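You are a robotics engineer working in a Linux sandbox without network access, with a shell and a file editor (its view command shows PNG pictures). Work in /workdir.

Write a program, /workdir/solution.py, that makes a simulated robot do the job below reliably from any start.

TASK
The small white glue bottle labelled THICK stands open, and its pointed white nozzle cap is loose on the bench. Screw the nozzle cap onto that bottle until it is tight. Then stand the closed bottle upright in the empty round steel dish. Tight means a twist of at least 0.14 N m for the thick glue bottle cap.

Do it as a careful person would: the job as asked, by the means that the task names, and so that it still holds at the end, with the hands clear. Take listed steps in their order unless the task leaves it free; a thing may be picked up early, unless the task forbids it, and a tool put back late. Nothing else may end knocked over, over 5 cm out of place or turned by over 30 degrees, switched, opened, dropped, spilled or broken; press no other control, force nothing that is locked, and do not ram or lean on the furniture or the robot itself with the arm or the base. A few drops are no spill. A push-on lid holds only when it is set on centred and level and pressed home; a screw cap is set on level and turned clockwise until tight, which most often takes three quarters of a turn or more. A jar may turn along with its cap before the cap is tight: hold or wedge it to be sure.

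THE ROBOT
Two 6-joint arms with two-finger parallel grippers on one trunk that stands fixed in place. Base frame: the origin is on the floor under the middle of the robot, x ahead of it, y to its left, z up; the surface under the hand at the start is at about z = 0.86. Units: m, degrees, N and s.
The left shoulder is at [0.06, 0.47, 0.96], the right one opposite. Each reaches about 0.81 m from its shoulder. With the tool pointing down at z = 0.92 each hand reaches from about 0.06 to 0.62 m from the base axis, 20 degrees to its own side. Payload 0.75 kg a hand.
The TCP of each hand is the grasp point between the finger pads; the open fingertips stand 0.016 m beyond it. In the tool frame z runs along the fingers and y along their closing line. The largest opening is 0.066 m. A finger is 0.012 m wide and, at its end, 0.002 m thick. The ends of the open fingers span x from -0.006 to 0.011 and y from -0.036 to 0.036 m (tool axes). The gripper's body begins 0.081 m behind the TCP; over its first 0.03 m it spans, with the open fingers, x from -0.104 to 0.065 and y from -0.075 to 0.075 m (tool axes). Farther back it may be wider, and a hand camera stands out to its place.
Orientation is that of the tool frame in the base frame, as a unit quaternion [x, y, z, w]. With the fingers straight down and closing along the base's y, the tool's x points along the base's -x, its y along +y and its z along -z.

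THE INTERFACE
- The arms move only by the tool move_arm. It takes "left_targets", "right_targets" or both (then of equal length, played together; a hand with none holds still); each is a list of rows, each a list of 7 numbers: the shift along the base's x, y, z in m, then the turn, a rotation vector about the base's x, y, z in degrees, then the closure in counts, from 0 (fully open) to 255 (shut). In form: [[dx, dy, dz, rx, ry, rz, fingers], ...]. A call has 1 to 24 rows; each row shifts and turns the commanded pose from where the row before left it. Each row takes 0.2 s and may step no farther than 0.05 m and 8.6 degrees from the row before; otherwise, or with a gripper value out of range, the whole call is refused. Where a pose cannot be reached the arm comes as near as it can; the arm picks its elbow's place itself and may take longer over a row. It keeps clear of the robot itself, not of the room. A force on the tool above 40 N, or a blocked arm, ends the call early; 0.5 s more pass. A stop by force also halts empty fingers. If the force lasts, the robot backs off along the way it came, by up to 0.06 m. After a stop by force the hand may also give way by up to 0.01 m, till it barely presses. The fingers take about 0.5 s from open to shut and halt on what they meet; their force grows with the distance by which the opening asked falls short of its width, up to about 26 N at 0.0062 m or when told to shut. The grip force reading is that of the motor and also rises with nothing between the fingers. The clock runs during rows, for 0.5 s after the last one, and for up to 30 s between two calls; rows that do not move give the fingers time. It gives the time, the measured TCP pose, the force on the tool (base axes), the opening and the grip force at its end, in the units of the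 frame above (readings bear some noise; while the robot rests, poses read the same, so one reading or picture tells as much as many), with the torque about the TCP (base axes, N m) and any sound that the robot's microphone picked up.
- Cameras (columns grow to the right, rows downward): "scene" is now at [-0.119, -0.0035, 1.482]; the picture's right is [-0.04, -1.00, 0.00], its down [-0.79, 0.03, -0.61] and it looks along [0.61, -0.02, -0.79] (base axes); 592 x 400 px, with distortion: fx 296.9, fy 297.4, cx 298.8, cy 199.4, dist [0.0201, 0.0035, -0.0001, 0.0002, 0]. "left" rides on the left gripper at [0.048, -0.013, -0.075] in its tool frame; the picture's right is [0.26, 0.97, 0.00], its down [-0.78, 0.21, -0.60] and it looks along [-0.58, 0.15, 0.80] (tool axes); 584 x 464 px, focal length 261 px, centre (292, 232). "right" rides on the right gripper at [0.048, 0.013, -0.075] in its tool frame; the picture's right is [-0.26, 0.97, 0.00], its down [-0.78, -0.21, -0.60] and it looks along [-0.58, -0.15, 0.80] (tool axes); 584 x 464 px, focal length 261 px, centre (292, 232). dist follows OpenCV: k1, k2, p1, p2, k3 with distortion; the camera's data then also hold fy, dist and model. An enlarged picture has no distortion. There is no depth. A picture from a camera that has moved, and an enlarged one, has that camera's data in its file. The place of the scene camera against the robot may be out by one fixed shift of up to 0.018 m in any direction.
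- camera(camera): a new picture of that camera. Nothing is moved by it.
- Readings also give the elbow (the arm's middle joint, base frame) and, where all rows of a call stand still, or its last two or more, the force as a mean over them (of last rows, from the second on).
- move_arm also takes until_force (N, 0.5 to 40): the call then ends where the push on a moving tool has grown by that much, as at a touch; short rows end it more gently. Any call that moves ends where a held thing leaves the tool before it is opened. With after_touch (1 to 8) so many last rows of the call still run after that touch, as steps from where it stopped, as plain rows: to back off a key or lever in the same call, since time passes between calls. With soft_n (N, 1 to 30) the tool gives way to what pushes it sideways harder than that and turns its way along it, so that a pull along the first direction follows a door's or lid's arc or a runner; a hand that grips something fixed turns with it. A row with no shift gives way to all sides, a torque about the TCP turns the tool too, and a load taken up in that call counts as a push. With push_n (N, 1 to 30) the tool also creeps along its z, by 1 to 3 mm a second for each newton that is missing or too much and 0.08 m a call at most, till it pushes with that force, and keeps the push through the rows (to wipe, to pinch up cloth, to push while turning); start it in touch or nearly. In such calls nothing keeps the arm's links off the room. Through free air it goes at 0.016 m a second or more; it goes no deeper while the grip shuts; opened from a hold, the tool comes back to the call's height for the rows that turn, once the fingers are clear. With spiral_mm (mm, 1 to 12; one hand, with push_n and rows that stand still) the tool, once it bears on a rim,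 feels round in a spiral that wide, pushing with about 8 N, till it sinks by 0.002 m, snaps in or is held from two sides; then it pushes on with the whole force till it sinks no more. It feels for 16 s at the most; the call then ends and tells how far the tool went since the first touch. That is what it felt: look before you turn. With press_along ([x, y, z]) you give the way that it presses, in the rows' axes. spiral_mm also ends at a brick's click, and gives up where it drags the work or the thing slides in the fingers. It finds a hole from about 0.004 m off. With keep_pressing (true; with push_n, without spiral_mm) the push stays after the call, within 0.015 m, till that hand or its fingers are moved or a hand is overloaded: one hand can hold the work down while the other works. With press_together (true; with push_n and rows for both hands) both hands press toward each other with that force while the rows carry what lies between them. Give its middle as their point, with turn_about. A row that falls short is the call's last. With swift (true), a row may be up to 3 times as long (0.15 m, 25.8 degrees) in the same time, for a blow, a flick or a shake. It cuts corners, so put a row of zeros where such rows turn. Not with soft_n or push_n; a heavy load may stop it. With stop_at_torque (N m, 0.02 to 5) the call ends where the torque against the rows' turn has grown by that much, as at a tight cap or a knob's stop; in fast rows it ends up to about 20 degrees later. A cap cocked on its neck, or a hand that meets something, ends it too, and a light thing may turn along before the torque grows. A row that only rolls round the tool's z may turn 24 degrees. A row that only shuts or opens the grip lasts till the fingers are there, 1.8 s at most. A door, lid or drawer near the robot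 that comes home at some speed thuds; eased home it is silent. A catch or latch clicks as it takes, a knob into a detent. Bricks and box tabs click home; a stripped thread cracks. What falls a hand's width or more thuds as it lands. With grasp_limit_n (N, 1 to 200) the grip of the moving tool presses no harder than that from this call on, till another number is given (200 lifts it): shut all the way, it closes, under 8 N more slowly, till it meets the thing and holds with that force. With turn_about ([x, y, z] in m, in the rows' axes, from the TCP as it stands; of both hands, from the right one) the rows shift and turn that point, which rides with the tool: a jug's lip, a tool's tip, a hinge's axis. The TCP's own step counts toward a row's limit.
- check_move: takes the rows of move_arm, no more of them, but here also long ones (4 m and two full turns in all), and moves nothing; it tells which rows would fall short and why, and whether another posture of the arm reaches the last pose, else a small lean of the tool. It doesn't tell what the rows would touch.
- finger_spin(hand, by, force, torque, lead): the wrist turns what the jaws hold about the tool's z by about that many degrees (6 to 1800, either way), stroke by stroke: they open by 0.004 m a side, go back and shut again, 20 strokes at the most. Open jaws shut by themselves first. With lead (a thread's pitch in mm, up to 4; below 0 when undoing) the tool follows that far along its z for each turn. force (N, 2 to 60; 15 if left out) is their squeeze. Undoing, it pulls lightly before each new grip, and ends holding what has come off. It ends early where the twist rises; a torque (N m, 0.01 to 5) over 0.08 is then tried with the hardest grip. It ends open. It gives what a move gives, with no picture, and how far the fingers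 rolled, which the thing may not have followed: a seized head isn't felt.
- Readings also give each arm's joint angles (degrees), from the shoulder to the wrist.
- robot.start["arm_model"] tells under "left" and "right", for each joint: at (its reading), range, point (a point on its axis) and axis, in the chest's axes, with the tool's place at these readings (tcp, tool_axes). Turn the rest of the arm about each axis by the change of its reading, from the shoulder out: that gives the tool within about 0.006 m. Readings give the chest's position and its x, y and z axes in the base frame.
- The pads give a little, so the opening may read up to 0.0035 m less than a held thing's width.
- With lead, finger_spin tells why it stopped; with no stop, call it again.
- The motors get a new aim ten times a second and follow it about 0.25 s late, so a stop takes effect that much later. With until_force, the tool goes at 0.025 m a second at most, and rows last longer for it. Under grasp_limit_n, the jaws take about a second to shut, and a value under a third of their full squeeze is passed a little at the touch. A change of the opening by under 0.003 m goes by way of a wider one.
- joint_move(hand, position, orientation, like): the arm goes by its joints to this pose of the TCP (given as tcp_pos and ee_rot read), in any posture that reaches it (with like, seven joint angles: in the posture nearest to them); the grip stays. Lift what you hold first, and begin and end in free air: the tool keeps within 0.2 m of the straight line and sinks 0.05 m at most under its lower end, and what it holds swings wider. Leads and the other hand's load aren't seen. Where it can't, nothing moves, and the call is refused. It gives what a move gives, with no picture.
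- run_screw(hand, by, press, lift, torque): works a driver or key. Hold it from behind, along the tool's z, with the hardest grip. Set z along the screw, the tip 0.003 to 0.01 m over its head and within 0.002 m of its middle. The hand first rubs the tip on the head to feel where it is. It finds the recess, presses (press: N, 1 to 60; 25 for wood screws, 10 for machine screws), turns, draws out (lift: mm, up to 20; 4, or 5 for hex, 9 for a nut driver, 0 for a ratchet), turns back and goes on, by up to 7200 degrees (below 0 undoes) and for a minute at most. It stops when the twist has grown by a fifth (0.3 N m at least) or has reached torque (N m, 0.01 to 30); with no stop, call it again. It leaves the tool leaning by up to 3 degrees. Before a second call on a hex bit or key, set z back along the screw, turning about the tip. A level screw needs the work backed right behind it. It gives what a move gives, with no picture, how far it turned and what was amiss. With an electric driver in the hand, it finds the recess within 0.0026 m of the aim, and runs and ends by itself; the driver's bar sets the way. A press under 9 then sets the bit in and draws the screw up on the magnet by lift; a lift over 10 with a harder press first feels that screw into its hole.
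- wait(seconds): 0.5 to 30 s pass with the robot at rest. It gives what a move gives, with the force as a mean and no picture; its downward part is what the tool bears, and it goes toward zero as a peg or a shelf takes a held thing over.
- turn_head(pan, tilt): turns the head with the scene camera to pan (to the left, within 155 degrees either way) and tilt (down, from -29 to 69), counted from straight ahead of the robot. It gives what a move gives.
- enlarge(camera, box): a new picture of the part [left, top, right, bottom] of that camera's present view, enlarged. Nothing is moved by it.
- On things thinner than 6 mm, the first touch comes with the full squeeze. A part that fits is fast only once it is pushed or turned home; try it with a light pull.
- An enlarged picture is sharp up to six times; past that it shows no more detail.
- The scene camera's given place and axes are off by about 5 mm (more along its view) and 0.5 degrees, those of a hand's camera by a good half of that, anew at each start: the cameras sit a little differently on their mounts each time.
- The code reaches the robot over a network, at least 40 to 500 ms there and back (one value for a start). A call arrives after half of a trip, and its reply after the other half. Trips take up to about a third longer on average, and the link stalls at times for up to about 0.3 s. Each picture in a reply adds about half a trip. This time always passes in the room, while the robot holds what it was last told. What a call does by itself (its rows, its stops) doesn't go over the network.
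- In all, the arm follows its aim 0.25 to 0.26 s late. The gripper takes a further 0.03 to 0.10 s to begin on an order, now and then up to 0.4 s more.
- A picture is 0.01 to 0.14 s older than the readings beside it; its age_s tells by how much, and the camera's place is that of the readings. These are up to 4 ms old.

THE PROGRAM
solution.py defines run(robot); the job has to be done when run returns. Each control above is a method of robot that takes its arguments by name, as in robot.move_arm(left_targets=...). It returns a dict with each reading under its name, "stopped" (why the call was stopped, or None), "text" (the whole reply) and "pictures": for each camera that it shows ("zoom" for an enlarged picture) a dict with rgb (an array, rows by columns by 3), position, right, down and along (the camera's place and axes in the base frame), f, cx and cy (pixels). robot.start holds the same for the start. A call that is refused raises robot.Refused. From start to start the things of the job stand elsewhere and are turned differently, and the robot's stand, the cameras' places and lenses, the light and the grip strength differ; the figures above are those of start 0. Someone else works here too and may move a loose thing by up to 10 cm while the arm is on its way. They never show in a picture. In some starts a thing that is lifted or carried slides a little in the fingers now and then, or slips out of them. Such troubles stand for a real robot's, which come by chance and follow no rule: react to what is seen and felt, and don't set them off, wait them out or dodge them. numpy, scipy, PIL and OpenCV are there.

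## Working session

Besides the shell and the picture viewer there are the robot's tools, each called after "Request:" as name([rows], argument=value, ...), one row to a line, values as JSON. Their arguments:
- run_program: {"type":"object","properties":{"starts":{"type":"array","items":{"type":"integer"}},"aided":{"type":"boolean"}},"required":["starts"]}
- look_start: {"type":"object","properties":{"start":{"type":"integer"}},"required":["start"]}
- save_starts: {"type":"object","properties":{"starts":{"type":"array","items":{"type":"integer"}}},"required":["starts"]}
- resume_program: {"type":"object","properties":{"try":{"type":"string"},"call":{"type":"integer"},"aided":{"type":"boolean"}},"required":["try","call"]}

Start 0 reads:
time: 0.0
left_tcp_pos: [0.2823, 0.0667, 1.0682]
left_ee_rot: [0.0, 1.0, 0.005, -0.003]
left_force: [-0.1, 0.9, -0.6]
left_moment: [-0.05, -0.04, -0.01]
left_width: 0.0659
left_grasp_force: 0.0
left_joint angles: [61.2, 22.0, 0.0, 58.0, 0.0, 100.7, 61.1]
left_elbow: [0.1437, 0.3237, 1.2173]
right_tcp_pos: [0.2853, -0.2097, 1.1307]
right_ee_rot: [0.0, 1.0, -0.003, -0.003]
right_force: [0.4, 0.5, 0.3]
right_moment: [0.01, -0.05, -0.01]
right_width: 0.066
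right_grasp_force: 0.0
right_joint angles: [49.0, -1.0, 0.0, 77.7, 0.2, 103.9, 49.0]
right_elbow: [0.0964, -0.4292, 1.2608]
chest position: [0.0001, -0.0, 0.9599]
chest axes: [[1.0, 0.0, 0.0], [0.0, 1.0, 0.0], [0.0, 0.0, 1.0]]
head pan, tilt: [-2.2, 52.3]
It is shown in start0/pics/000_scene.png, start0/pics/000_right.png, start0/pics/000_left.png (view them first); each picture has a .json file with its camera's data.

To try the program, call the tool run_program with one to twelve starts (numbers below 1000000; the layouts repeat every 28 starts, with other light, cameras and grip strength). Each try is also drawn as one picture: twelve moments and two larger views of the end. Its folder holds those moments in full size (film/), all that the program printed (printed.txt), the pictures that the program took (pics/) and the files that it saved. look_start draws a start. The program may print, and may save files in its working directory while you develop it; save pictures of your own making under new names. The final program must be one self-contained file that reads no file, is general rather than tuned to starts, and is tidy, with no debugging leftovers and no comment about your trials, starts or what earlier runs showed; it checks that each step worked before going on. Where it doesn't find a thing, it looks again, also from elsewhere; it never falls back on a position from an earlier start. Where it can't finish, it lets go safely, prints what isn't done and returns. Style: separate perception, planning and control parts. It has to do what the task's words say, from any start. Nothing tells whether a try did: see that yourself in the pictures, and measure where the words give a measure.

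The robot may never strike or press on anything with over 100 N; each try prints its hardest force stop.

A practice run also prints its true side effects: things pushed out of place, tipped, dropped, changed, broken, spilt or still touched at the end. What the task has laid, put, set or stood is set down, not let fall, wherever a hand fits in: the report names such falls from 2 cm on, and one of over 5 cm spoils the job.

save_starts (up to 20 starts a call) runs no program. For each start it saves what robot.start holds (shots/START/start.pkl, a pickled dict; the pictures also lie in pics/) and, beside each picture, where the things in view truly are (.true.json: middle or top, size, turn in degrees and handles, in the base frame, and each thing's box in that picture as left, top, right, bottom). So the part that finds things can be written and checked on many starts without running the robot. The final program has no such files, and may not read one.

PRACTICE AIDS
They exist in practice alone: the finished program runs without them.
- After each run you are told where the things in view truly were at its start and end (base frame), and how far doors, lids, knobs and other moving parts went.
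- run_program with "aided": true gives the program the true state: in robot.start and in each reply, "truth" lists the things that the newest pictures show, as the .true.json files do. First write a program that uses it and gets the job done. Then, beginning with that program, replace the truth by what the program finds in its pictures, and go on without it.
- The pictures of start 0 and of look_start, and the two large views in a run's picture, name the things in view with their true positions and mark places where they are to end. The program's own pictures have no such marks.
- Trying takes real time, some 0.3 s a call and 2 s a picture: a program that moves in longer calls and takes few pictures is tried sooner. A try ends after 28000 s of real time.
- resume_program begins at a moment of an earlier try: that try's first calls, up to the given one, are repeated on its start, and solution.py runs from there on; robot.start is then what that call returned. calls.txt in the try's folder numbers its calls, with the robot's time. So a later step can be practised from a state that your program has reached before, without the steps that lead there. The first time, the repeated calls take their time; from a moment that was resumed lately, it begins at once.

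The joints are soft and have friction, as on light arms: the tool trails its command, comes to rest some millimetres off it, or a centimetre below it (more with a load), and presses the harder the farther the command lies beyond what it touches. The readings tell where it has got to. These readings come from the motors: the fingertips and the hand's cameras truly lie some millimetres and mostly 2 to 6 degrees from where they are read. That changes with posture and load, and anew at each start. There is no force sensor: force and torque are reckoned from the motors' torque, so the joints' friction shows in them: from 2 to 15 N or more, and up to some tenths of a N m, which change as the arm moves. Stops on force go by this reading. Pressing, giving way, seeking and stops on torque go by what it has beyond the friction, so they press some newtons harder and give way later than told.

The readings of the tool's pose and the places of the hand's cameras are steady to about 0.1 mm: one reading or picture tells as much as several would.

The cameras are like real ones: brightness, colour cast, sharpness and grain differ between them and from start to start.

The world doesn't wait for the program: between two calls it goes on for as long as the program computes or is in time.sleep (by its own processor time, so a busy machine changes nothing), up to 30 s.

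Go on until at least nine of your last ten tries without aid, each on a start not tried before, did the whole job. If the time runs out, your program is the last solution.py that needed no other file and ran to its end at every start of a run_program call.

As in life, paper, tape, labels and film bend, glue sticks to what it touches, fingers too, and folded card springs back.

```bash
cd /workdir; ls -laR . | head -50; cat start0/pics/*.json; nproc; free -g; python3 -c "import cv2, scipy, numpy; print(cv2.__version__, scipy.__version__, numpy.__version__)"; python3 --version; pip list 2>/dev/null
```

```text
.:
total 16
drwxr-xr-x  4 agent agent 4096 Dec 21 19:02 .
drwxr-xr-x 22 root  root  4096 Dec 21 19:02 ..
drwxr-xr-x  2 agent agent 4096 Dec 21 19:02 pics
drwxr-xr-x  3 agent agent 4096 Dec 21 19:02 start0

./pics:
total 8
drwxr-xr-x 2 agent agent 4096 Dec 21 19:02 .
drwxr-xr-x 4 agent agent 4096 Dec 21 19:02 ..

./start0:
total 12
drwxr-xr-x 3 agent agent 4096 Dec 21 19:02 .
drwxr-xr-x 4 agent agent 4096 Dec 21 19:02 ..
drwxr-xr-x 2 agent agent 4096 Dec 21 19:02 pics

./start0/pics:
total 1028
drwxr-xr-x 2 agent agent   4096 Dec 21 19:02 .
drwxr-xr-x 3 agent agent   4096 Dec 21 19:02 ..
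-rw-r--r-- 1 agent agent    198 Jan  1  1970 000_left.json
-rw-r--r-- 1 agent agent 366606 Jan  1  1970 000_left.png
-rw-r--r-- 1 agent agent    200 Jan  1  1970 000_right.json
-rw-r--r-- 1 agent agent 355003 Jan  1  1970 000_right.png
-rw-r--r-- 1 agent agent    274 Jan  1  1970 000_scene.json
-rw-r--r-- 1 agent agent 303637 Jan  1  1970 000_scene.png
{"position": [0.2337, 0.0531, 1.1424], "right": [-0.2564, 0.9665, 0.0109], "down": [0.7794, 0.2001, 0.5938], "along": [0.5717, 0.1608, -0.8046], "f": 260.8, "cx": 292.0, "cy": 232.0, "age_s": 0.028}{"position": [0.2366, -0.1966, 1.2055], "right": [0.2556, 0.9667, -0.0085], "down": [0.7804, -0.2012, 0.592], "along": [0.5707, -0.1579, -0.8058], "f": 260.8, "cx": 292.0, "cy": 232.0, "age_s": 0.022}{"position": [-0.119, -0.0035, 1.482], "right": [-0.0392, -0.9992, 0.0], "down": [-0.7906, 0.031, -0.6115], "along": [0.611, -0.024, -0.7913], "f": 296.9, "cx": 298.8, "cy": 199.4, "fy": 297.4, "dist": [0.0201, 0.0035, -0.0001, 0.0002, 0], "model": "radial", "age_s": 0.033}2
               total        used        free      shared  buff/cache   available
Mem:               3           0           3           0           0           3
Swap:              0           0           0
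4.12.0 1.16.1 2.3.5
Python 3.13.15
```

View /workdir/start0/pics/000_scene.png

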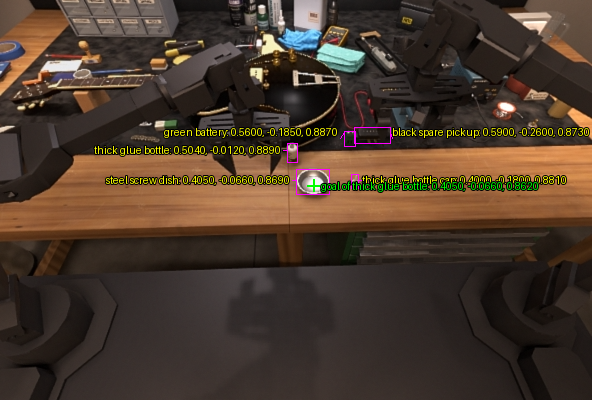

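View /workdir/start0/pics/000_right.png

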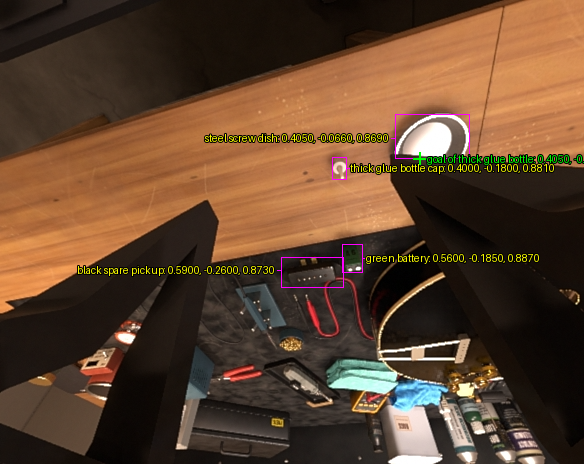

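View /workdir/start0/pics/000_left.png

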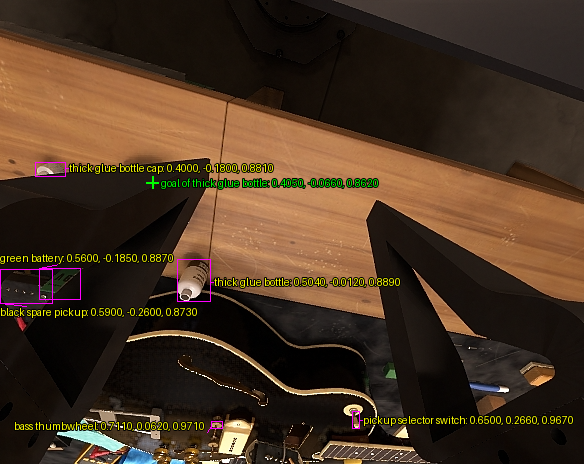

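Request:
save_starts(starts=[0,1,2,3,4,5,6,7,8,9,10,11,12,13,14,15,16,17,18,19])

```text
shots/0: start.pkl, pics/000_scene.true.json, pics/000_right.true.json, pics/000_left.true.json
shots/1: start.pkl, pics/000_scene.true.json, pics/000_right.true.json, pics/000_left.true.json
shots/2: start.pkl, pics/000_scene.true.json, pics/000_right.true.json, pics/000_left.true.json
shots/3: start.pkl, pics/000_scene.true.json, pics/000_right.true.json, pics/000_left.true.json
shots/4: start.pkl, pics/000_scene.true.json, pics/000_right.true.json, pics/000_left.true.json
shots/5: start.pkl, pics/000_scene.true.json, pics/000_right.true.json, pics/000_left.true.json
shots/6: start.pkl, pics/000_scene.true.json, pics/000_right.true.json, pics/000_left.true.json
shots/7: start.pkl, pics/000_scene.true.json, pics/000_right.true.json, pics/000_left.true.json
shots/8: start.pkl, pics/000_scene.true.json, pics/000_right.true.json, pics/000_left.true.json
shots/9: start.pkl, pics/000_scene.true.json, pics/000_right.true.json, pics/000_left.true.json
shots/10: start.pkl, pics/000_scene.true.json, pics/000_right.true.json, pics/000_left.true.json
shots/11: start.pkl, pics/000_scene.true.json, pics/000_right.true.json, pics/000_left.true.json
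shots/12: start.pkl, pics/000_scene.true.json, pics/000_right.true.json, pics/000_left.true.json
shots/13: start.pkl, pics/000_scene.true.json, pics/000_right.true.json, pics/000_left.true.json
shots/14: start.pkl, pics/000_scene.true.json, pics/000_right.true.json, pics/000_left.true.json
shots/15: start.pkl, pics/000_scene.true.json, pics/000_right.true.json, pics/000_left.true.json
shots/16: start.pkl, pics/000_scene.true.json, pics/000_right.true.json, pics/000_left.true.json
shots/17: start.pkl, pics/000_scene.true.json, pics/000_right.true.json, pics/000_left.true.json
shots/18: start.pkl, pics/000_scene.true.json, pics/000_right.true.json, pics/000_left.true.json
shots/19: start.pkl, pics/000_scene.true.json, pics/000_right.true.json, pics/000_left.true.json
```

Request:
look_start(start=1)

```text
time: 0.0
left_tcp_pos: [0.2644, 0.1192, 1.0692]
left_ee_rot: [0.0, 1.0, 0.005, -0.004]
left_force: [-0.5, 0.9, -0.7]
left_moment: [0.01, 0.0, -0.01]
left_width: 0.0662
left_grasp_force: 0.0
left_joint angles: [59.7, 9.7, 0.0, 75.9, 0.1, 95.2, 59.7]
left_elbow: [0.1174, 0.3756, 1.2459]
right_tcp_pos: [0.3109, -0.1697, 1.097]
right_ee_rot: [-0.001, 1.0, -0.005, -0.004]
right_force: [1.1, 0.4, 0.7]
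right_moment: [-0.04, 0.05, -0.01]
right_width: 0.0659
right_grasp_force: 0.2
right_joint angles: [50.1, 7.4, 0.0, 73.6, 0.0, 99.7, 50.0]
right_elbow: [0.1233, -0.3951, 1.2491]
chest position: [0.0001, -0.0, 0.9599]
chest axes: [[1.0, 0.0, 0.0], [0.0, 1.0, 0.0], [0.0, 0.0, 1.0]]
head pan, tilt: [-6.7, 54.6]
pictures: runs/002_start1/pics/000_scene.png, runs/002_start1/pics/000_right.png, runs/002_start1/pics/000_left.png
```

```bash
cd /workdir; cat shots/0/pics/000_scene.true.json; echo; cat shots/0/pics/000_left.true.json; echo; python3 -c "
import pickle
d=pickle.load(open('shots/0/start.pkl','rb'))
for k,v in d.items():
    if k=='pictures':
        for c,p in v.items(): print(c,{a:(b if a!='rgb' else b.shape) for a,b in p.items()})
    else: print(k,repr(v))
"
python3 - <<'E'
import json,glob
for s in range(20):
    o={}
    for c in ['scene','left','right']:
        t=json.load(open(f'/workdir/shots/{s}/pics/000_{c}.true.json'))
        print(s,c,type(t)) if s==0 else None
E
```

```text
{"time_s": 0.0, "things": [{"name": "thick glue bottle", "centre": [0.504, -0.012, 0.889], "size": [0.031, 0.031, 0.058], "yaw": -3.0, "tilt": 0, "foot_top_z": [0.86, 0.918], "box": [287, 143, 297, 162]}, {"name": "screw dish", "top": [0.405, -0.066, 0.862], "size": [0.042, 0.042], "yaw": -66.0}, {"name": "steel screw dish", "centre": [0.405, -0.066, 0.869], "size": [0.088, 0.088, 0.018], "yaw": -66.0, "tilt": 0, "foot_top_z": [0.86, 0.878], "box": [296, 169, 329, 194]}, {"name": "thick glue bottle cap", "centre": [0.4, -0.18, 0.881], "size": [0.018, 0.018, 0.043], "yaw": -90.0, "tilt": 0, "foot_top_z": [0.86, 0.903], "box": [351, 174, 358, 188]}, {"name": "green battery", "centre": [0.56, -0.185, 0.887], "size": [0.026, 0.017, 0.048], "yaw": -90.0, "tilt": 0, "foot_top_z": [0.863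, 0.911], "box": [344, 131, 355, 146]}, {"name": "black spare pickup", "centre": [0.59, -0.26, 0.873], "size": [0.115, 0.05, 0.02], "yaw": -90.0, "tilt": 0, "foot_top_z": [0.863, 0.883], "box": [354, 127, 390, 143]}, {"name": "pickup selector switch", "centre": [0.65, 0.266, 0.967], "handles": [[0.65, 0.266, 0.969]], "moves": "turns", "axis": [0.99, 0.0, 0.1], "pivot": [0.652, 0.266, 0.952], "now": -0.0, "shut_open": [-22.0, 22.0]}, {"name": "bass thumbwheel", "centre": [0.711, 0.062, 0.971], "handles": [[0.711, 0.062, 0.971]], "moves": "turns", "axis": [0.0, 0.0, 1.0], "pivot": [0.711, 0.062, 0.969], "now": 0.0, "shut_open": [0.0, 360.0]}]}
{"time_s": 0.0, "things": [{"name": "thick glue bottle", "centre": [0.504, -0.012, 0.889], "size": [0.031, 0.031, 0.058], "yaw": -3.0, "tilt": 0, "foot_top_z": [0.86, 0.918], "box": [177, 259, 210, 301]}, {"name": "screw dish", "top": [0.405, -0.066, 0.862], "size": [0.042, 0.042], "yaw": -66.0}, {"name": "steel screw dish", "centre": [0.405, -0.066, 0.869], "size": [0.088, 0.088, 0.018], "yaw": -66.0, "tilt": 0, "foot_top_z": [0.86, 0.878]}, {"name": "thick glue bottle cap", "centre": [0.4, -0.18, 0.881], "size": [0.018, 0.018, 0.043], "yaw": -90.0, "tilt": 0, "foot_top_z": [0.86, 0.903], "box": [35, 162, 65, 176]}, {"name": "green battery", "centre": [0.56, -0.185, 0.887], "size": [0.026, 0.017, 0.048], "yaw": -90.0, "tilt": 0, "foot_top_z": [0.863, 0.911], "box": [39, 268, 80, 299]}, {"name": "black spare pickup", "centre": [0.59, -0.26, 0.873], "size": [0.115, 0.05, 0.02], "yaw": -90.0, "tilt": 0, "foot_top_z": [0.863, 0.883], "box": [0, 269, 52, 303]}, {"name": "pickup selector switch", "centre": [0.65, 0.266, 0.967], "handles": [[0.65, 0.266, 0.969]], "moves": "turns", "axis": [0.99, 0.0, 0.1], "pivot": [0.652, 0.266, 0.952], "now":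 -0.0, "shut_open": [-22.0, 22.0], "box": [352, 411, 359, 428]}, {"name": "bass thumbwheel", "centre": [0.711, 0.062, 0.971], "handles": [[0.711, 0.062, 0.971]], "moves": "turns", "axis": [0.0, 0.0, 1.0], "pivot": [0.711, 0.062, 0.969], "now": 0.0, "shut_open": [0.0, 360.0], "box": [211, 421, 222, 428]}]}
stopped None
text 'time: 0.0\nleft_tcp_pos: [0.2823, 0.0667, 1.0682]\nleft_ee_rot: [0.0, 1.0, 0.005, -0.003]\nleft_force: [-0.1, 0.9, -0.6]\nleft_moment: [-0.05, -0.04, -0.01]\nleft_width: 0.0659\nleft_grasp_force: 0.0\nleft_joint angles: [61.2, 22.0, 0.0, 58.0, 0.0, 100.7, 61.1]\nleft_elbow: [0.1437, 0.3237, 1.2173]\nright_tcp_pos: [0.2853, -0.2097, 1.1307]\nright_ee_rot: [0.0, 1.0, -0.003, -0.003]\nright_force: [0.4, 0.5, 0.3]\nright_moment: [0.01, -0.05, -0.01]\nright_width: 0.066\nright_grasp_force: 0.0\nright_joint angles: [49.0, -1.0, 0.0, 77.7, 0.2, 103.9, 49.0]\nright_elbow: [0.0964, -0.4292, 1.2608]\nchest position: [0.0001, -0.0, 0.9599]\nchest axes: [[1.0, 0.0, 0.0], [0.0, 1.0, 0.0], [0.0, 0.0, 1.0]]\nhead pan, tilt: [-2.2, 52.3]'
time 0.0
left_tcp_pos [0.2823, 0.0667, 1.0682]
left_ee_rot [0.0, 1.0, 0.005, -0.003]
left_force [-0.1, 0.9, -0.6]
left_moment [-0.05, -0.04, -0.01]
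left_width 0.0659
left_grasp_force 0.0
left_joint angles [61.2, 22.0, 0.0, 58.0, 0.0, 100.7, 61.1]
left_elbow [0.1437, 0.3237, 1.2173]
right_tcp_pos [0.2853, -0.2097, 1.1307]
right_ee_rot [0.0, 1.0, -0.003, -0.003]
right_force [0.4, 0.5, 0.3]
right_moment [0.01, -0.05, -0.01]
right_width 0.066
right_grasp_force 0.0
right_joint angles [49.0, -1.0, 0.0, 77.7, 0.2, 103.9, 49.0]
right_elbow [0.0964, -0.4292, 1.2608]
chest position [0.0001, -0.0, 0.9599]
chest axes [[1.0, 0.0, 0.0], [0.0, 1.0, 0.0], [0.0, 0.0, 1.0]]
head pan, tilt [-2.2, 52.3]
scene {'position': array([-0.119 , -0.0035,  1.482 ]), 'right': array([-0.0392, -0.9992,  0.    ]), 'down': array([-0.7906,  0.031 , -0.6115]), 'along': array([ 0.611 , -0.024 , -0.7913]), 'f': 296.9, 'cx': 298.8, 'cy': 199.4, 'fy': 297.4, 'dist': array([ 0.0201,  0.0035, -0.0001,  0.0002,  0.    ]), 'model': 'radial', 'age_s': 0.033, 'rgb': (400, 592, 3)}
right {'position': array([ 0.2366, -0.1966,  1.2055]), 'right': array([ 0.2556,  0.9667, -0.0085]), 'down': array([ 0.7804, -0.2012,  0.592 ]), 'along': array([ 0.5707, -0.1579, -0.8058]), 'f': 260.8, 'cx': 292.0, 'cy': 232.0, 'age_s': 0.022, 'rgb': (464, 584, 3)}
left {'position': array([0.2337, 0.0531, 1.1424]), 'right': array([-0.2564,  0.9665,  0.0109]), 'down': array([0.7794, 0.2001, 0.5938]), 'along': array([ 0.5717,  0.1608, -0.8046]), 'f': 260.8, 'cx': 292.0, 'cy': 232.0, 'age_s': 0.028, 'rgb': (464, 584, 3)}
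arm_model {'left': {'at': [61.15, 22.0, 0.0, 58.03, 0.01, 100.72, 61.13], 'range': [[-175.0, 175.0], [-104.0, 70.0], [0.0, 0.0], [2.0, 178.0], [-175.0, 175.0], [-105.0, 126.0], [-175.0, 175.0]], 'point': [[0.06, 0.47, -0.048], [0.06, 0.47, 0.0], [0.06, 0.47, 0.0], [0.1409, 0.3232, 0.2558], [0.2359, 0.1507, 0.2905], [0.2834, 0.0644, 0.3078], [0.2827, 0.0656, 0.2031]], 'axis': [[0.0, 0.0, -1.0], [0.8759, 0.4825, 0.0], [0.0, 0.0, 0.0], [0.8759, 0.4825, 0.0], [-0.4752, 0.8627, -0.1732], [0.8759, 0.4825, -0.0001], [0.0064, -0.0113, 0.9999]], 'slides': [False, False, False, False, False, False, False], 'tcp': [0.2822, 0.0667, 0.1081], 'tool_axes': [[-1.0, -0.0004, 0.0056], [-0.0003, 0.9999, 0.0113], [-0.0056, 0.0113, -0.9999]]}, 'right': {'at': [49.03, -1.05, 0.0, 77.68, 0.15, 103.88, 49.0], 'range': [[-175.0, 175.0], [-104.0, 70.0], [0.0, 0.0], [2.0, 178.0], [-175.0, 175.0], [-105.0, 126.0], [-175.0, 175.0]], 'point': [[0.06, -0.47, -0.0481], [0.06, -0.47, 0.0], [0.06, -0.47, 0.0], [0.0954, -0.4292, 0.301], [0.223, -0.2823, 0.3473], [0.2868, -0.2088, 0.3704], [0.286, -0.2093, 0.2656]], 'axis': [[0.0, 0.0, 1.0], [-0.755, 0.6557, 0.0], [0.0, 0.0, 0.0], [-0.755, 0.6557, 0.0], [0.6379, 0.7346, 0.2311], [-0.7554, 0.6552, 0.0026], [-0.0079, -0.0051, -1.0]], 'slides': [False, False, False, False, False, False, False], 'tcp': [0.2853, -0.2098, 0.1706], 'tool_axes': [[-1.0, -0.0002, 0.0071], [-0.0003, 1.0, -0.0051], [-0.0071, -0.0051, -1.0]]}}
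0 scene <class 'dict'>
0 left <class 'dict'>
0 right <class 'dict'>
```

View /workdir/runs/002_start1/pics/000_scene.png

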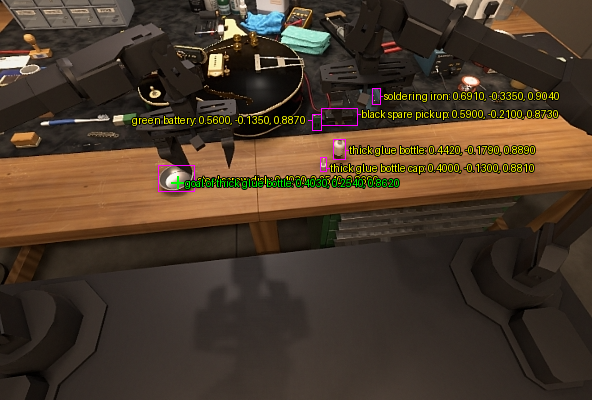

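```bash
cd /workdir; python3 - <<'E'
import json,glob,pickle
names=set()
for s in range(20):
    o={}
    for c in ['scene','left','right']:
        t=json.load(open(f'/workdir/shots/{s}/pics/000_{c}.true.json'))
        for th in t['things']:
            o[th['name']]=th
            names.add(th['name'])
    d=pickle.load(open(f'shots/{s}/start.pkl','rb'))
    f=lambda n:(o[n]['centre'],o[n].get('size'),o[n].get('yaw'),o[n].get('tilt')) if n in o else None
    print(s,'B',f('thick glue bottle'),'C',f('thick glue bottle cap'),'D',f('steel screw dish'))
    print('    ',[(n,o[n].get('centre')) for n in o if n not in('thick glue bottle','thick glue bottle cap','steel screw dish','screw dish','pickup selector switch','bass thumbwheel')], d['head pan, tilt'])
print(names)
E
python3 - <<'E'
from PIL import Image
ims=[Image.open(f'/workdir/shots/{s}/pics/000_scene.png') for s in range(20)]
for k in range(2):
    W=Image.new('RGB',(592*3,300*4))
    for i,im in enumerate(ims[k*10:k*10+10]):
        W.paste(im.crop((0,0,592,300)),((i%3)*592,(i//3)*300))
    W.save(f'/tmp/m{k}.png')
E
```

```text
0 B ([0.504, -0.012, 0.889], [0.031, 0.031, 0.058], -3.0, 0) C ([0.4, -0.18, 0.881], [0.018, 0.018, 0.043], -90.0, 0) D ([0.405, -0.066, 0.869], [0.088, 0.088, 0.018], -66.0, 0)
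     [('green battery', [0.56, -0.185, 0.887]), ('black spare pickup', [0.59, -0.26, 0.873])] [-2.2, 52.3]
1 B ([0.442, -0.179, 0.889], [0.031, 0.031, 0.058], -81.0, 0) C ([0.4, -0.13, 0.881], [0.018, 0.018, 0.043], -90.0, 0) D ([0.403, 0.254, 0.869], [0.088, 0.088, 0.018], -43.0, 0)
     [('green battery', [0.56, -0.135, 0.887]), ('black spare pickup', [0.59, -0.21, 0.873]), ('soldering iron', [0.691, -0.335, 0.904])] [-6.7, 54.6]
2 B ([0.46, -0.136, 0.889], [0.031, 0.031, 0.058], -176.0, 0) C ([0.4, -0.13, 0.881], [0.018, 0.018, 0.043], -90.0, 0) D ([0.396, -0.025, 0.869], [0.088, 0.088, 0.018], 80.0, 0)
     [('black spare pickup', [0.59, -0.21, 0.873]), ('green battery', [0.56, -0.135, 0.887]), ('soldering iron', [0.691, -0.335, 0.904]), ('soldering iron stand', [0.68, -0.335, 0.889]), ('soldering iron cord', [0.66, -0.475, 0.868]), ('black test probe', [0.715, -0.258, 0.868]), ('red test probe', [0.721, -0.236, 0.868])] [-8.9, 42.1]
3 B ([0.264, -0.068, 0.889], [0.031, 0.031, 0.058], -143.0, 0) C ([0.35, -0.13, 0.881], [0.018, 0.018, 0.043], -90.0, 0) D ([0.282, 0.089, 0.869], [0.088, 0.088, 0.018], -38.0, 0)
     [('green battery', [0.51, -0.135, 0.887]), ('black spare pickup', [0.54, -0.21, 0.873]), ('soldering iron', [0.641, -0.335, 0.904]), ('soldering iron stand', [0.63, -0.335, 0.889])] [-8.2, 63.0]
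4 B ([0.322, 0.048, 0.889], [0.031, 0.031, 0.058], -170.0, 0) C ([0.4, -0.13, 0.881], [0.018, 0.018, 0.043], -90.0, 0) D ([0.384, 0.222, 0.869], [0.088, 0.088, 0.018], 94.0, 0)
     [('green battery', [0.56, -0.135, 0.887]), ('black spare pickup', [0.59, -0.21, 0.873])] [22.2, 55.6]
5 B ([0.455, -0.139, 0.889], [0.031, 0.031, 0.058], 171.0, 0) C ([0.35, -0.13, 0.881], [0.018, 0.018, 0.043], -90.0, 0) D ([0.367, 0.144, 0.869], [0.088, 0.088, 0.018], 60.0, 0)
     [('green battery', [0.51, -0.135, 0.887]), ('black spare pickup', [0.54, -0.21, 0.873]), ('soldering iron', [0.641, -0.335, 0.904]), ('soldering iron stand', [0.63, -0.335, 0.889]), ('black test probe', [0.665, -0.258, 0.868]), ('red test probe', [0.671, -0.236, 0.868]), ('tailpiece', [0.7, -0.01, 0.966])] [-4.2, 43.5]
6 B ([0.259, 0.024, 0.889], [0.031, 0.031, 0.058], -127.0, 0) C ([0.35, -0.13, 0.881], [0.018, 0.018, 0.043], -90.0, 0) D ([0.268, 0.145, 0.869], [0.088, 0.088, 0.018], 171.0, 0)
     [('green battery', [0.51, -0.135, 0.887]), ('black spare pickup', [0.54, -0.21, 0.873]), ('gold guitar', [0.7, 0.398, 0.926]), ('tailpiece', [0.7, -0.01, 0.966]), ('treble thumbwheel', [0.739, 0.115, 0.971]), ('neck pickup', [0.741, 0.225, 0.982]), ('soldering iron', [0.641, -0.335, 0.904])] [20.8, 63.2]
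7 B ([0.368, -0.004, 0.889], [0.031, 0.031, 0.058], -3.0, 0) C ([0.35, -0.13, 0.881], [0.018, 0.018, 0.043], -90.0, 0) D ([0.379, 0.109, 0.869], [0.088, 0.088, 0.018], -152.0, 0)
     [('green battery', [0.51, -0.135, 0.887]), ('black spare pickup', [0.54, -0.21, 0.873]), ('soldering iron', [0.641, -0.335, 0.904]), ('tailpiece', [0.7, -0.01, 0.966])] [2.4, 50.9]
8 B ([0.442, -0.089, 0.889], [0.031, 0.031, 0.058], -59.0, 0) C ([0.35, -0.08, 0.881], [0.018, 0.018, 0.043], -90.0, 0) D ([0.358, 0.298, 0.869], [0.088, 0.088, 0.018], -41.0, 0)
     [('green battery', [0.51, -0.085, 0.887]), ('black spare pickup', [0.54, -0.16, 0.873]), ('tailpiece', [0.7, 0.04, 0.966]), ('soldering iron', [0.641, -0.285, 0.904])] [-0.8, 44.9]
9 B ([0.295, -0.014, 0.889], [0.031, 0.031, 0.058], -12.0, 0) C ([0.4, -0.13, 0.881], [0.018, 0.018, 0.043], -90.0, 0) D ([0.32, 0.217, 0.869], [0.088, 0.088, 0.018], 105.0, 0)
     [('green battery', [0.56, -0.135, 0.887]), ('black spare pickup', [0.59, -0.21, 0.873])] [13.7, 45.0]
10 B ([0.403, -0.053, 0.889], [0.031, 0.031, 0.058], 81.0, 0) C ([0.45, -0.08, 0.881], [0.018, 0.018, 0.043], -90.0, 0) D ([0.461, 0.107, 0.869], [0.088, 0.088, 0.018], 154.0, 0)
     [('green battery', [0.61, -0.085, 0.887]), ('black spare pickup', [0.64, -0.16, 0.873])] [3.2, 43.4]
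11 B ([0.405, -0.127, 0.889], [0.031, 0.031, 0.058], -73.0, 0) C ([0.35, -0.18, 0.881], [0.018, 0.018, 0.043], -90.0, 0) D ([0.267, 0.115, 0.869], [0.088, 0.088, 0.018], 100.0, 0)
     [('green battery', [0.51, -0.185, 0.887]), ('black spare pickup', [0.54, -0.26, 0.873]), ('soldering iron', [0.641, -0.385, 0.904]), ('soldering iron stand', [0.63, -0.385, 0.889]), ('black test probe', [0.665, -0.308, 0.868]), ('red test probe', [0.671, -0.286, 0.868]), ('tailpiece', [0.7, -0.06, 0.966]), ('soldering iron cord', [0.61, -0.525, 0.868])] [19.0, 44.0]
12 B ([0.517, -0.003, 0.889], [0.031, 0.031, 0.058], 86.0, 0) C ([0.45, -0.08, 0.881], [0.018, 0.018, 0.043], -90.0, 0) D ([0.439, 0.199, 0.869], [0.088, 0.088, 0.018], -120.0, 0)
     [('green battery', [0.61, -0.085, 0.887]), ('black spare pickup', [0.64, -0.16, 0.873])] [-5.4, 53.8]
13 B ([0.263, 0.031, 0.889], [0.031, 0.031, 0.058], 10.0, 0) C ([0.35, -0.08, 0.881], [0.018, 0.018, 0.043], -90.0, 0) D ([0.372, 0.296, 0.869], [0.088, 0.088, 0.018], 119.0, 0)
     [('green battery', [0.51, -0.085, 0.887]), ('black spare pickup', [0.54, -0.16, 0.873]), ('soldering iron', [0.641, -0.285, 0.904]), ('tailpiece', [0.7, 0.04, 0.966]), ('soldering iron stand', [0.63, -0.285, 0.889])] [14.7, 56.2]
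14 B ([0.49, 0.053, 0.889], [0.031, 0.031, 0.058], 168.0, 0) C ([0.4, -0.08, 0.881], [0.018, 0.018, 0.043], -90.0, 0) D ([0.354, 0.144, 0.869], [0.088, 0.088, 0.018], -22.0, 0)
     [('green battery', [0.56, -0.085, 0.887]), ('black spare pickup', [0.59, -0.16, 0.873])] [-12.6, 46.1]
15 B ([0.439, -0.161, 0.889], [0.031, 0.031, 0.058], -77.0, 0) C ([0.35, -0.18, 0.881], [0.018, 0.018, 0.043], -90.0, 0) D ([0.375, 0.192, 0.869], [0.088, 0.088, 0.018], -81.0, 0)
     [('green battery', [0.51, -0.185, 0.887]), ('black spare pickup', [0.54, -0.26, 0.873]), ('tailpiece', [0.7, -0.06, 0.966]), ('soldering iron', [0.641, -0.385, 0.904])] [-0.5, 48.1]
16 B ([0.401, -0.075, 0.889], [0.031, 0.031, 0.058], -176.0, 0) C ([0.35, -0.13, 0.881], [0.018, 0.018, 0.043], -90.0, 0) D ([0.315, 0.068, 0.869], [0.088, 0.088, 0.018], -175.0, 0)
     [('green battery', [0.51, -0.135, 0.887]), ('black spare pickup', [0.54, -0.21, 0.873]), ('soldering iron', [0.641, -0.335, 0.904]), ('soldering iron stand', [0.63, -0.335, 0.889])] [-11.0, 53.1]
17 B ([0.443, -0.035, 0.889], [0.031, 0.031, 0.058], 110.0, 0) C ([0.45, -0.13, 0.881], [0.018, 0.018, 0.043], -90.0, 0) D ([0.449, 0.189, 0.869], [0.088, 0.088, 0.018], -118.0, 0)
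     [('green battery', [0.61, -0.135, 0.887]), ('black spare pickup', [0.64, -0.21, 0.873])] [-7.3, 57.0]
18 B ([0.541, -0.023, 0.889], [0.031, 0.031, 0.058], -45.0, 0) C ([0.45, -0.08, 0.881], [0.018, 0.018, 0.043], -90.0, 0) D ([0.487, 0.073, 0.869], [0.088, 0.088, 0.018], 28.0, 0)
     [('green battery', [0.61, -0.085, 0.887]), ('black spare pickup', [0.64, -0.16, 0.873])] [-6.3, 56.5]
19 B ([0.42, 0.098, 0.889], [0.031, 0.031, 0.058], 150.0, 0) C ([0.4, -0.08, 0.881], [0.018, 0.018, 0.043], -90.0, 0) D ([0.427, 0.244, 0.869], [0.088, 0.088, 0.018], 130.0, 0)
     [('green battery', [0.56, -0.085, 0.887]), ('black spare pickup', [0.59, -0.16, 0.873])] [21.9, 59.9]
{'bass thumbwheel', 'black spare pickup', 'soldering iron', 'soldering iron cord', 'thick glue bottle cap', 'pickup selector switch', 'soldering iron stand', 'black test probe', 'tailpiece', 'green battery', 'neck pickup', 'red test probe', 'gold guitar', 'screw dish', 'treble thumbwheel', 'thick glue bottle', 'steel screw dish'}
```

View /tmp/m0.png

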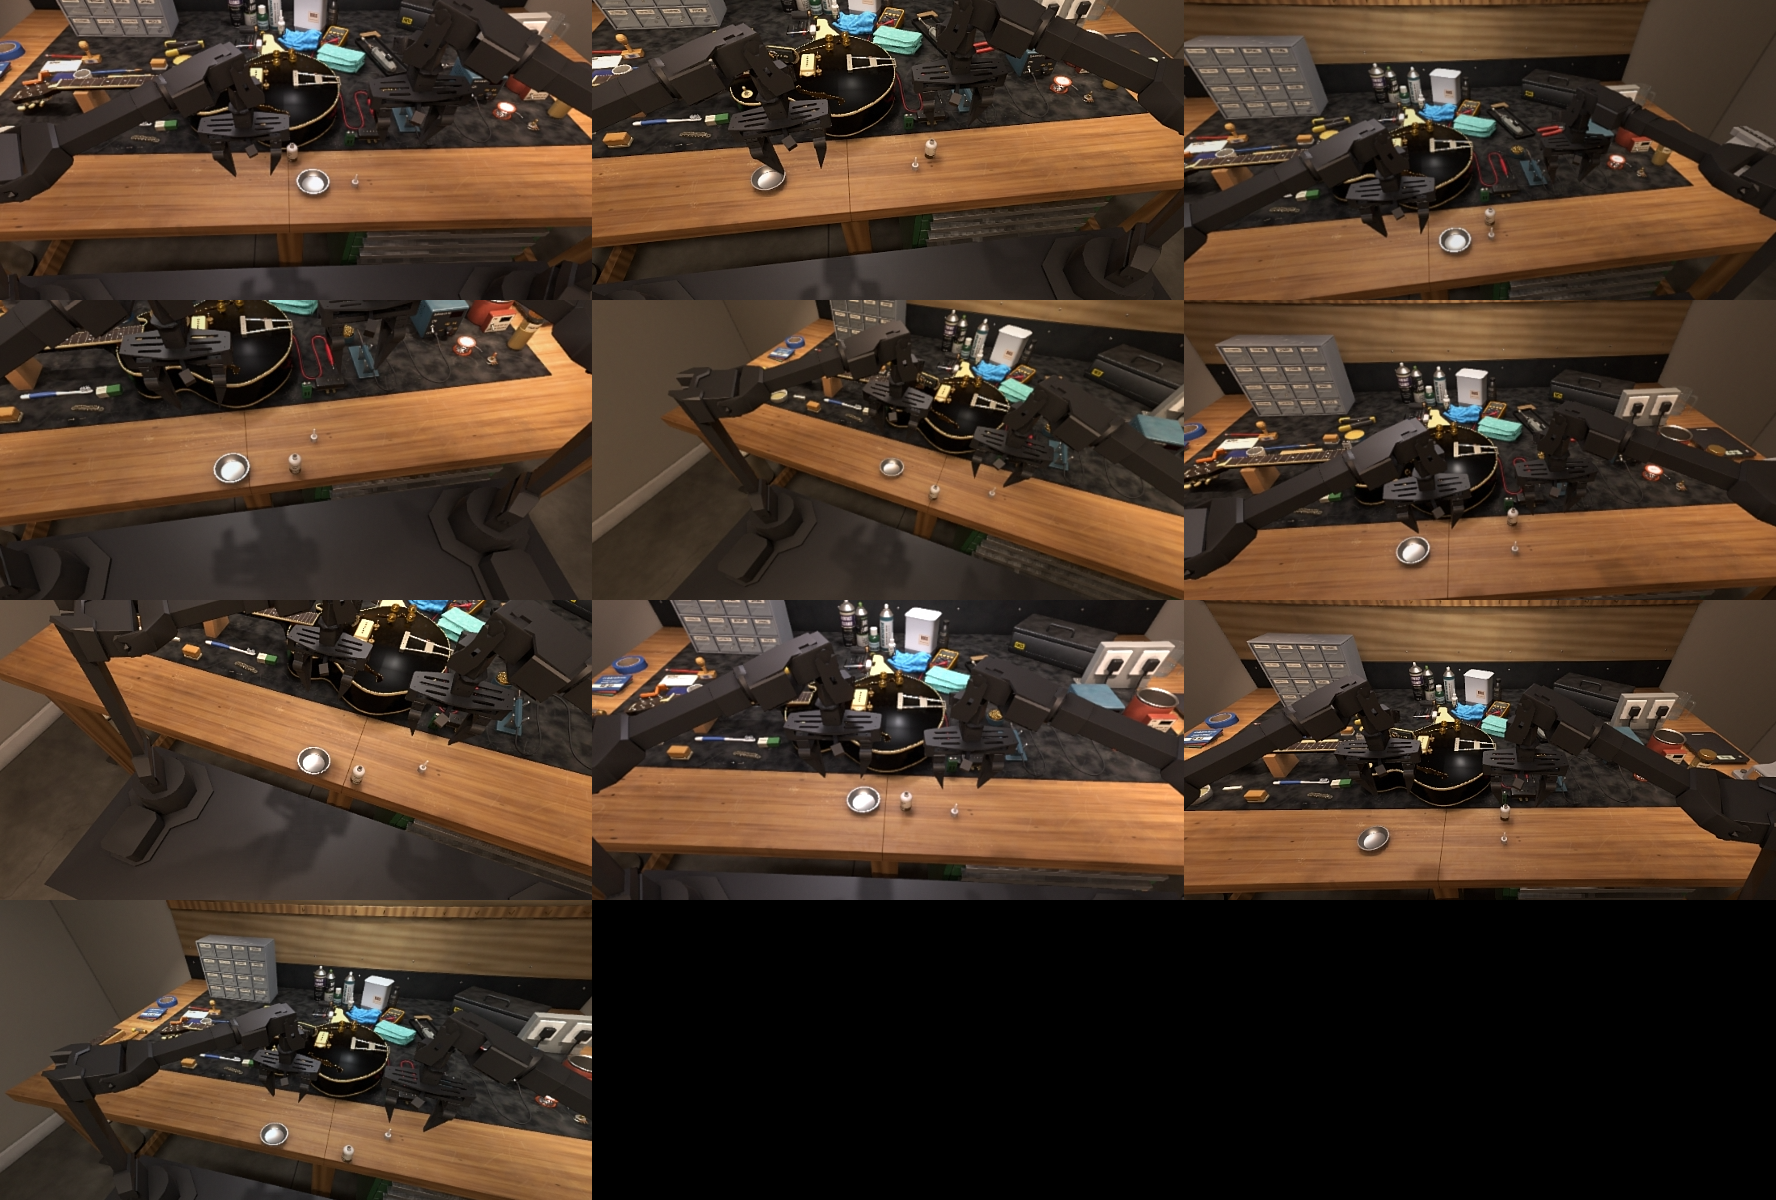

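View /tmp/m1.png

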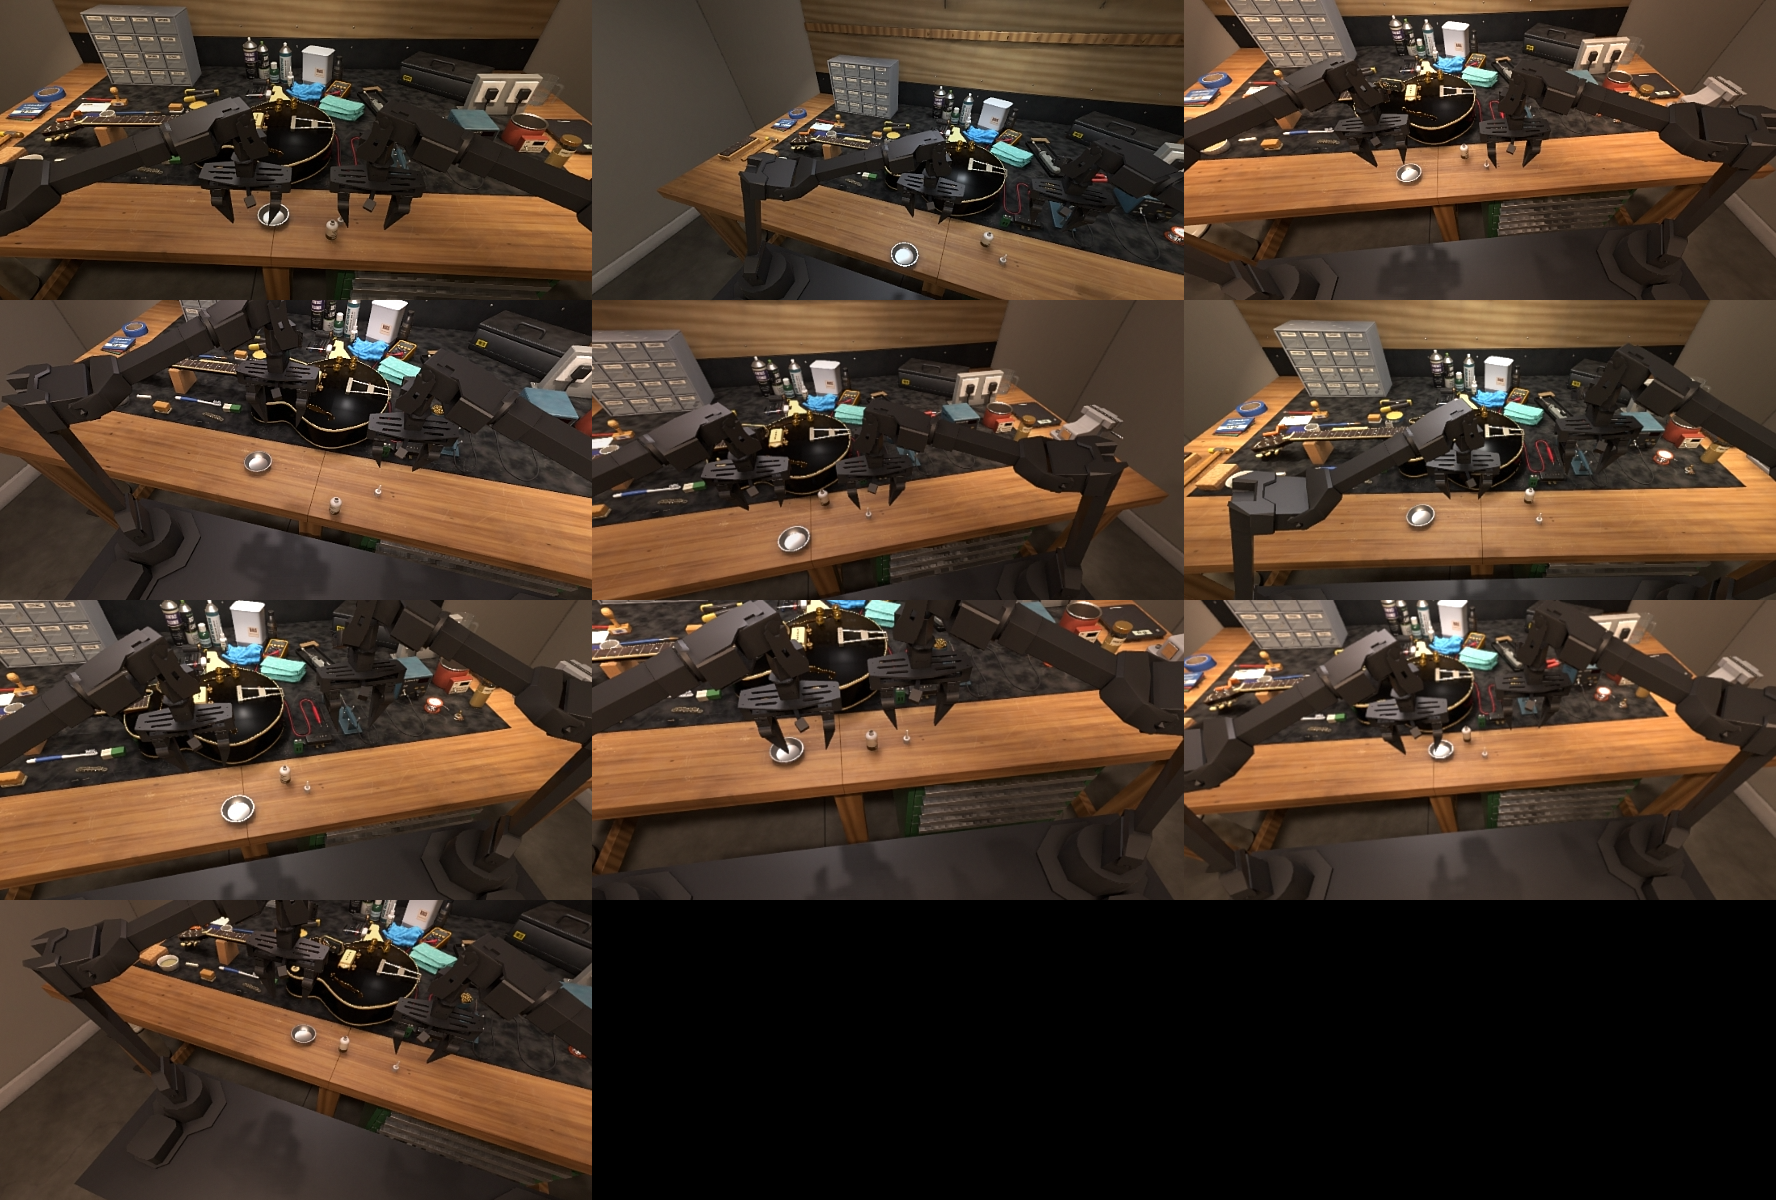

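```bash
mkdir -p /workdir/dev; cd /workdir; cat > solution.py <<'E'
import numpy as np, pickle
from scipy.spatial.transform import Rotation as Rot
def run(robot):
    s=robot.start
    print([k for k in s]); print(s.get('truth'))
    T={t['name']:t for t in s['truth']} if isinstance(s['truth'],list) else None
    print([m for m in dir(robot) if not m.startswith('_')])
    p=s['pictures']['scene']
    def proj(p,X):
        d=np.array(X)-p['position']; return p['cx']+p['f']*d@p['right']/(d@p['along']), p['cy']+p['f']*d@p['down']/(d@p['along'])
    for n in ['thick glue bottle','thick glue bottle cap','steel screw dish']:
        u,v=proj(p,T[n]['centre'])
        r=robot.enlarge(camera='scene',box=[int(u-40),int(v-30),int(u+40),int(v+30)])
        print(r['text']); print({k:(v if k!='rgb' else v.shape) for k,v in r['pictures']['zoom'].items()})
    c=np.array(T['thick glue bottle cap']['centre'])
    cur=np.array(s['right_tcp_pos'])
    tgt=c+[0,0,0.08]
    d=(tgt-cur)/10
    r=robot.move_arm(right_targets=[[*d,0,0,0,0]]*10)
    print(tgt); print(r['text']); print(list(r['pictures']))
    r=robot.wait(seconds=1); print(r['text'])
    r=robot.move_arm(right_targets=[[0,0,0,0,0,0,0]]*2); print(r['text'])
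    r=robot.move_arm(right_targets=[[0,0,-0.02,0,0,0,0]]*2); print(r['text'])
    r=robot.enlarge(camera='right',box=[192,100,392,280]); print(r['text'])
    r=robot.move_arm(right_targets=[[0,0,0.02,0,0,0,0]]*2); print(r['text'])
    r=robot.move_arm(right_targets=[[0,0,0.0,0,0,0,255]]*2); print(r['text'])
    r=robot.move_arm(right_targets=[[0,0,0.0,0,0,0,128]]*2); print(r['text'])
    b=np.array(T['thick glue bottle']['centre'])
    cur=np.array(s['left_tcp_pos'])
    tgt=b+[0,0,0.075]
    d=(tgt-cur)/10
    r=robot.move_arm(left_targets=[[*d,0,0,0,0]]*10); print(tgt); print(r['text'])
    r=robot.enlarge(camera='left',box=[192,100,392,280]); print(r['text'])
    print(r.get('truth'))
E
```

```text
(no output)
```

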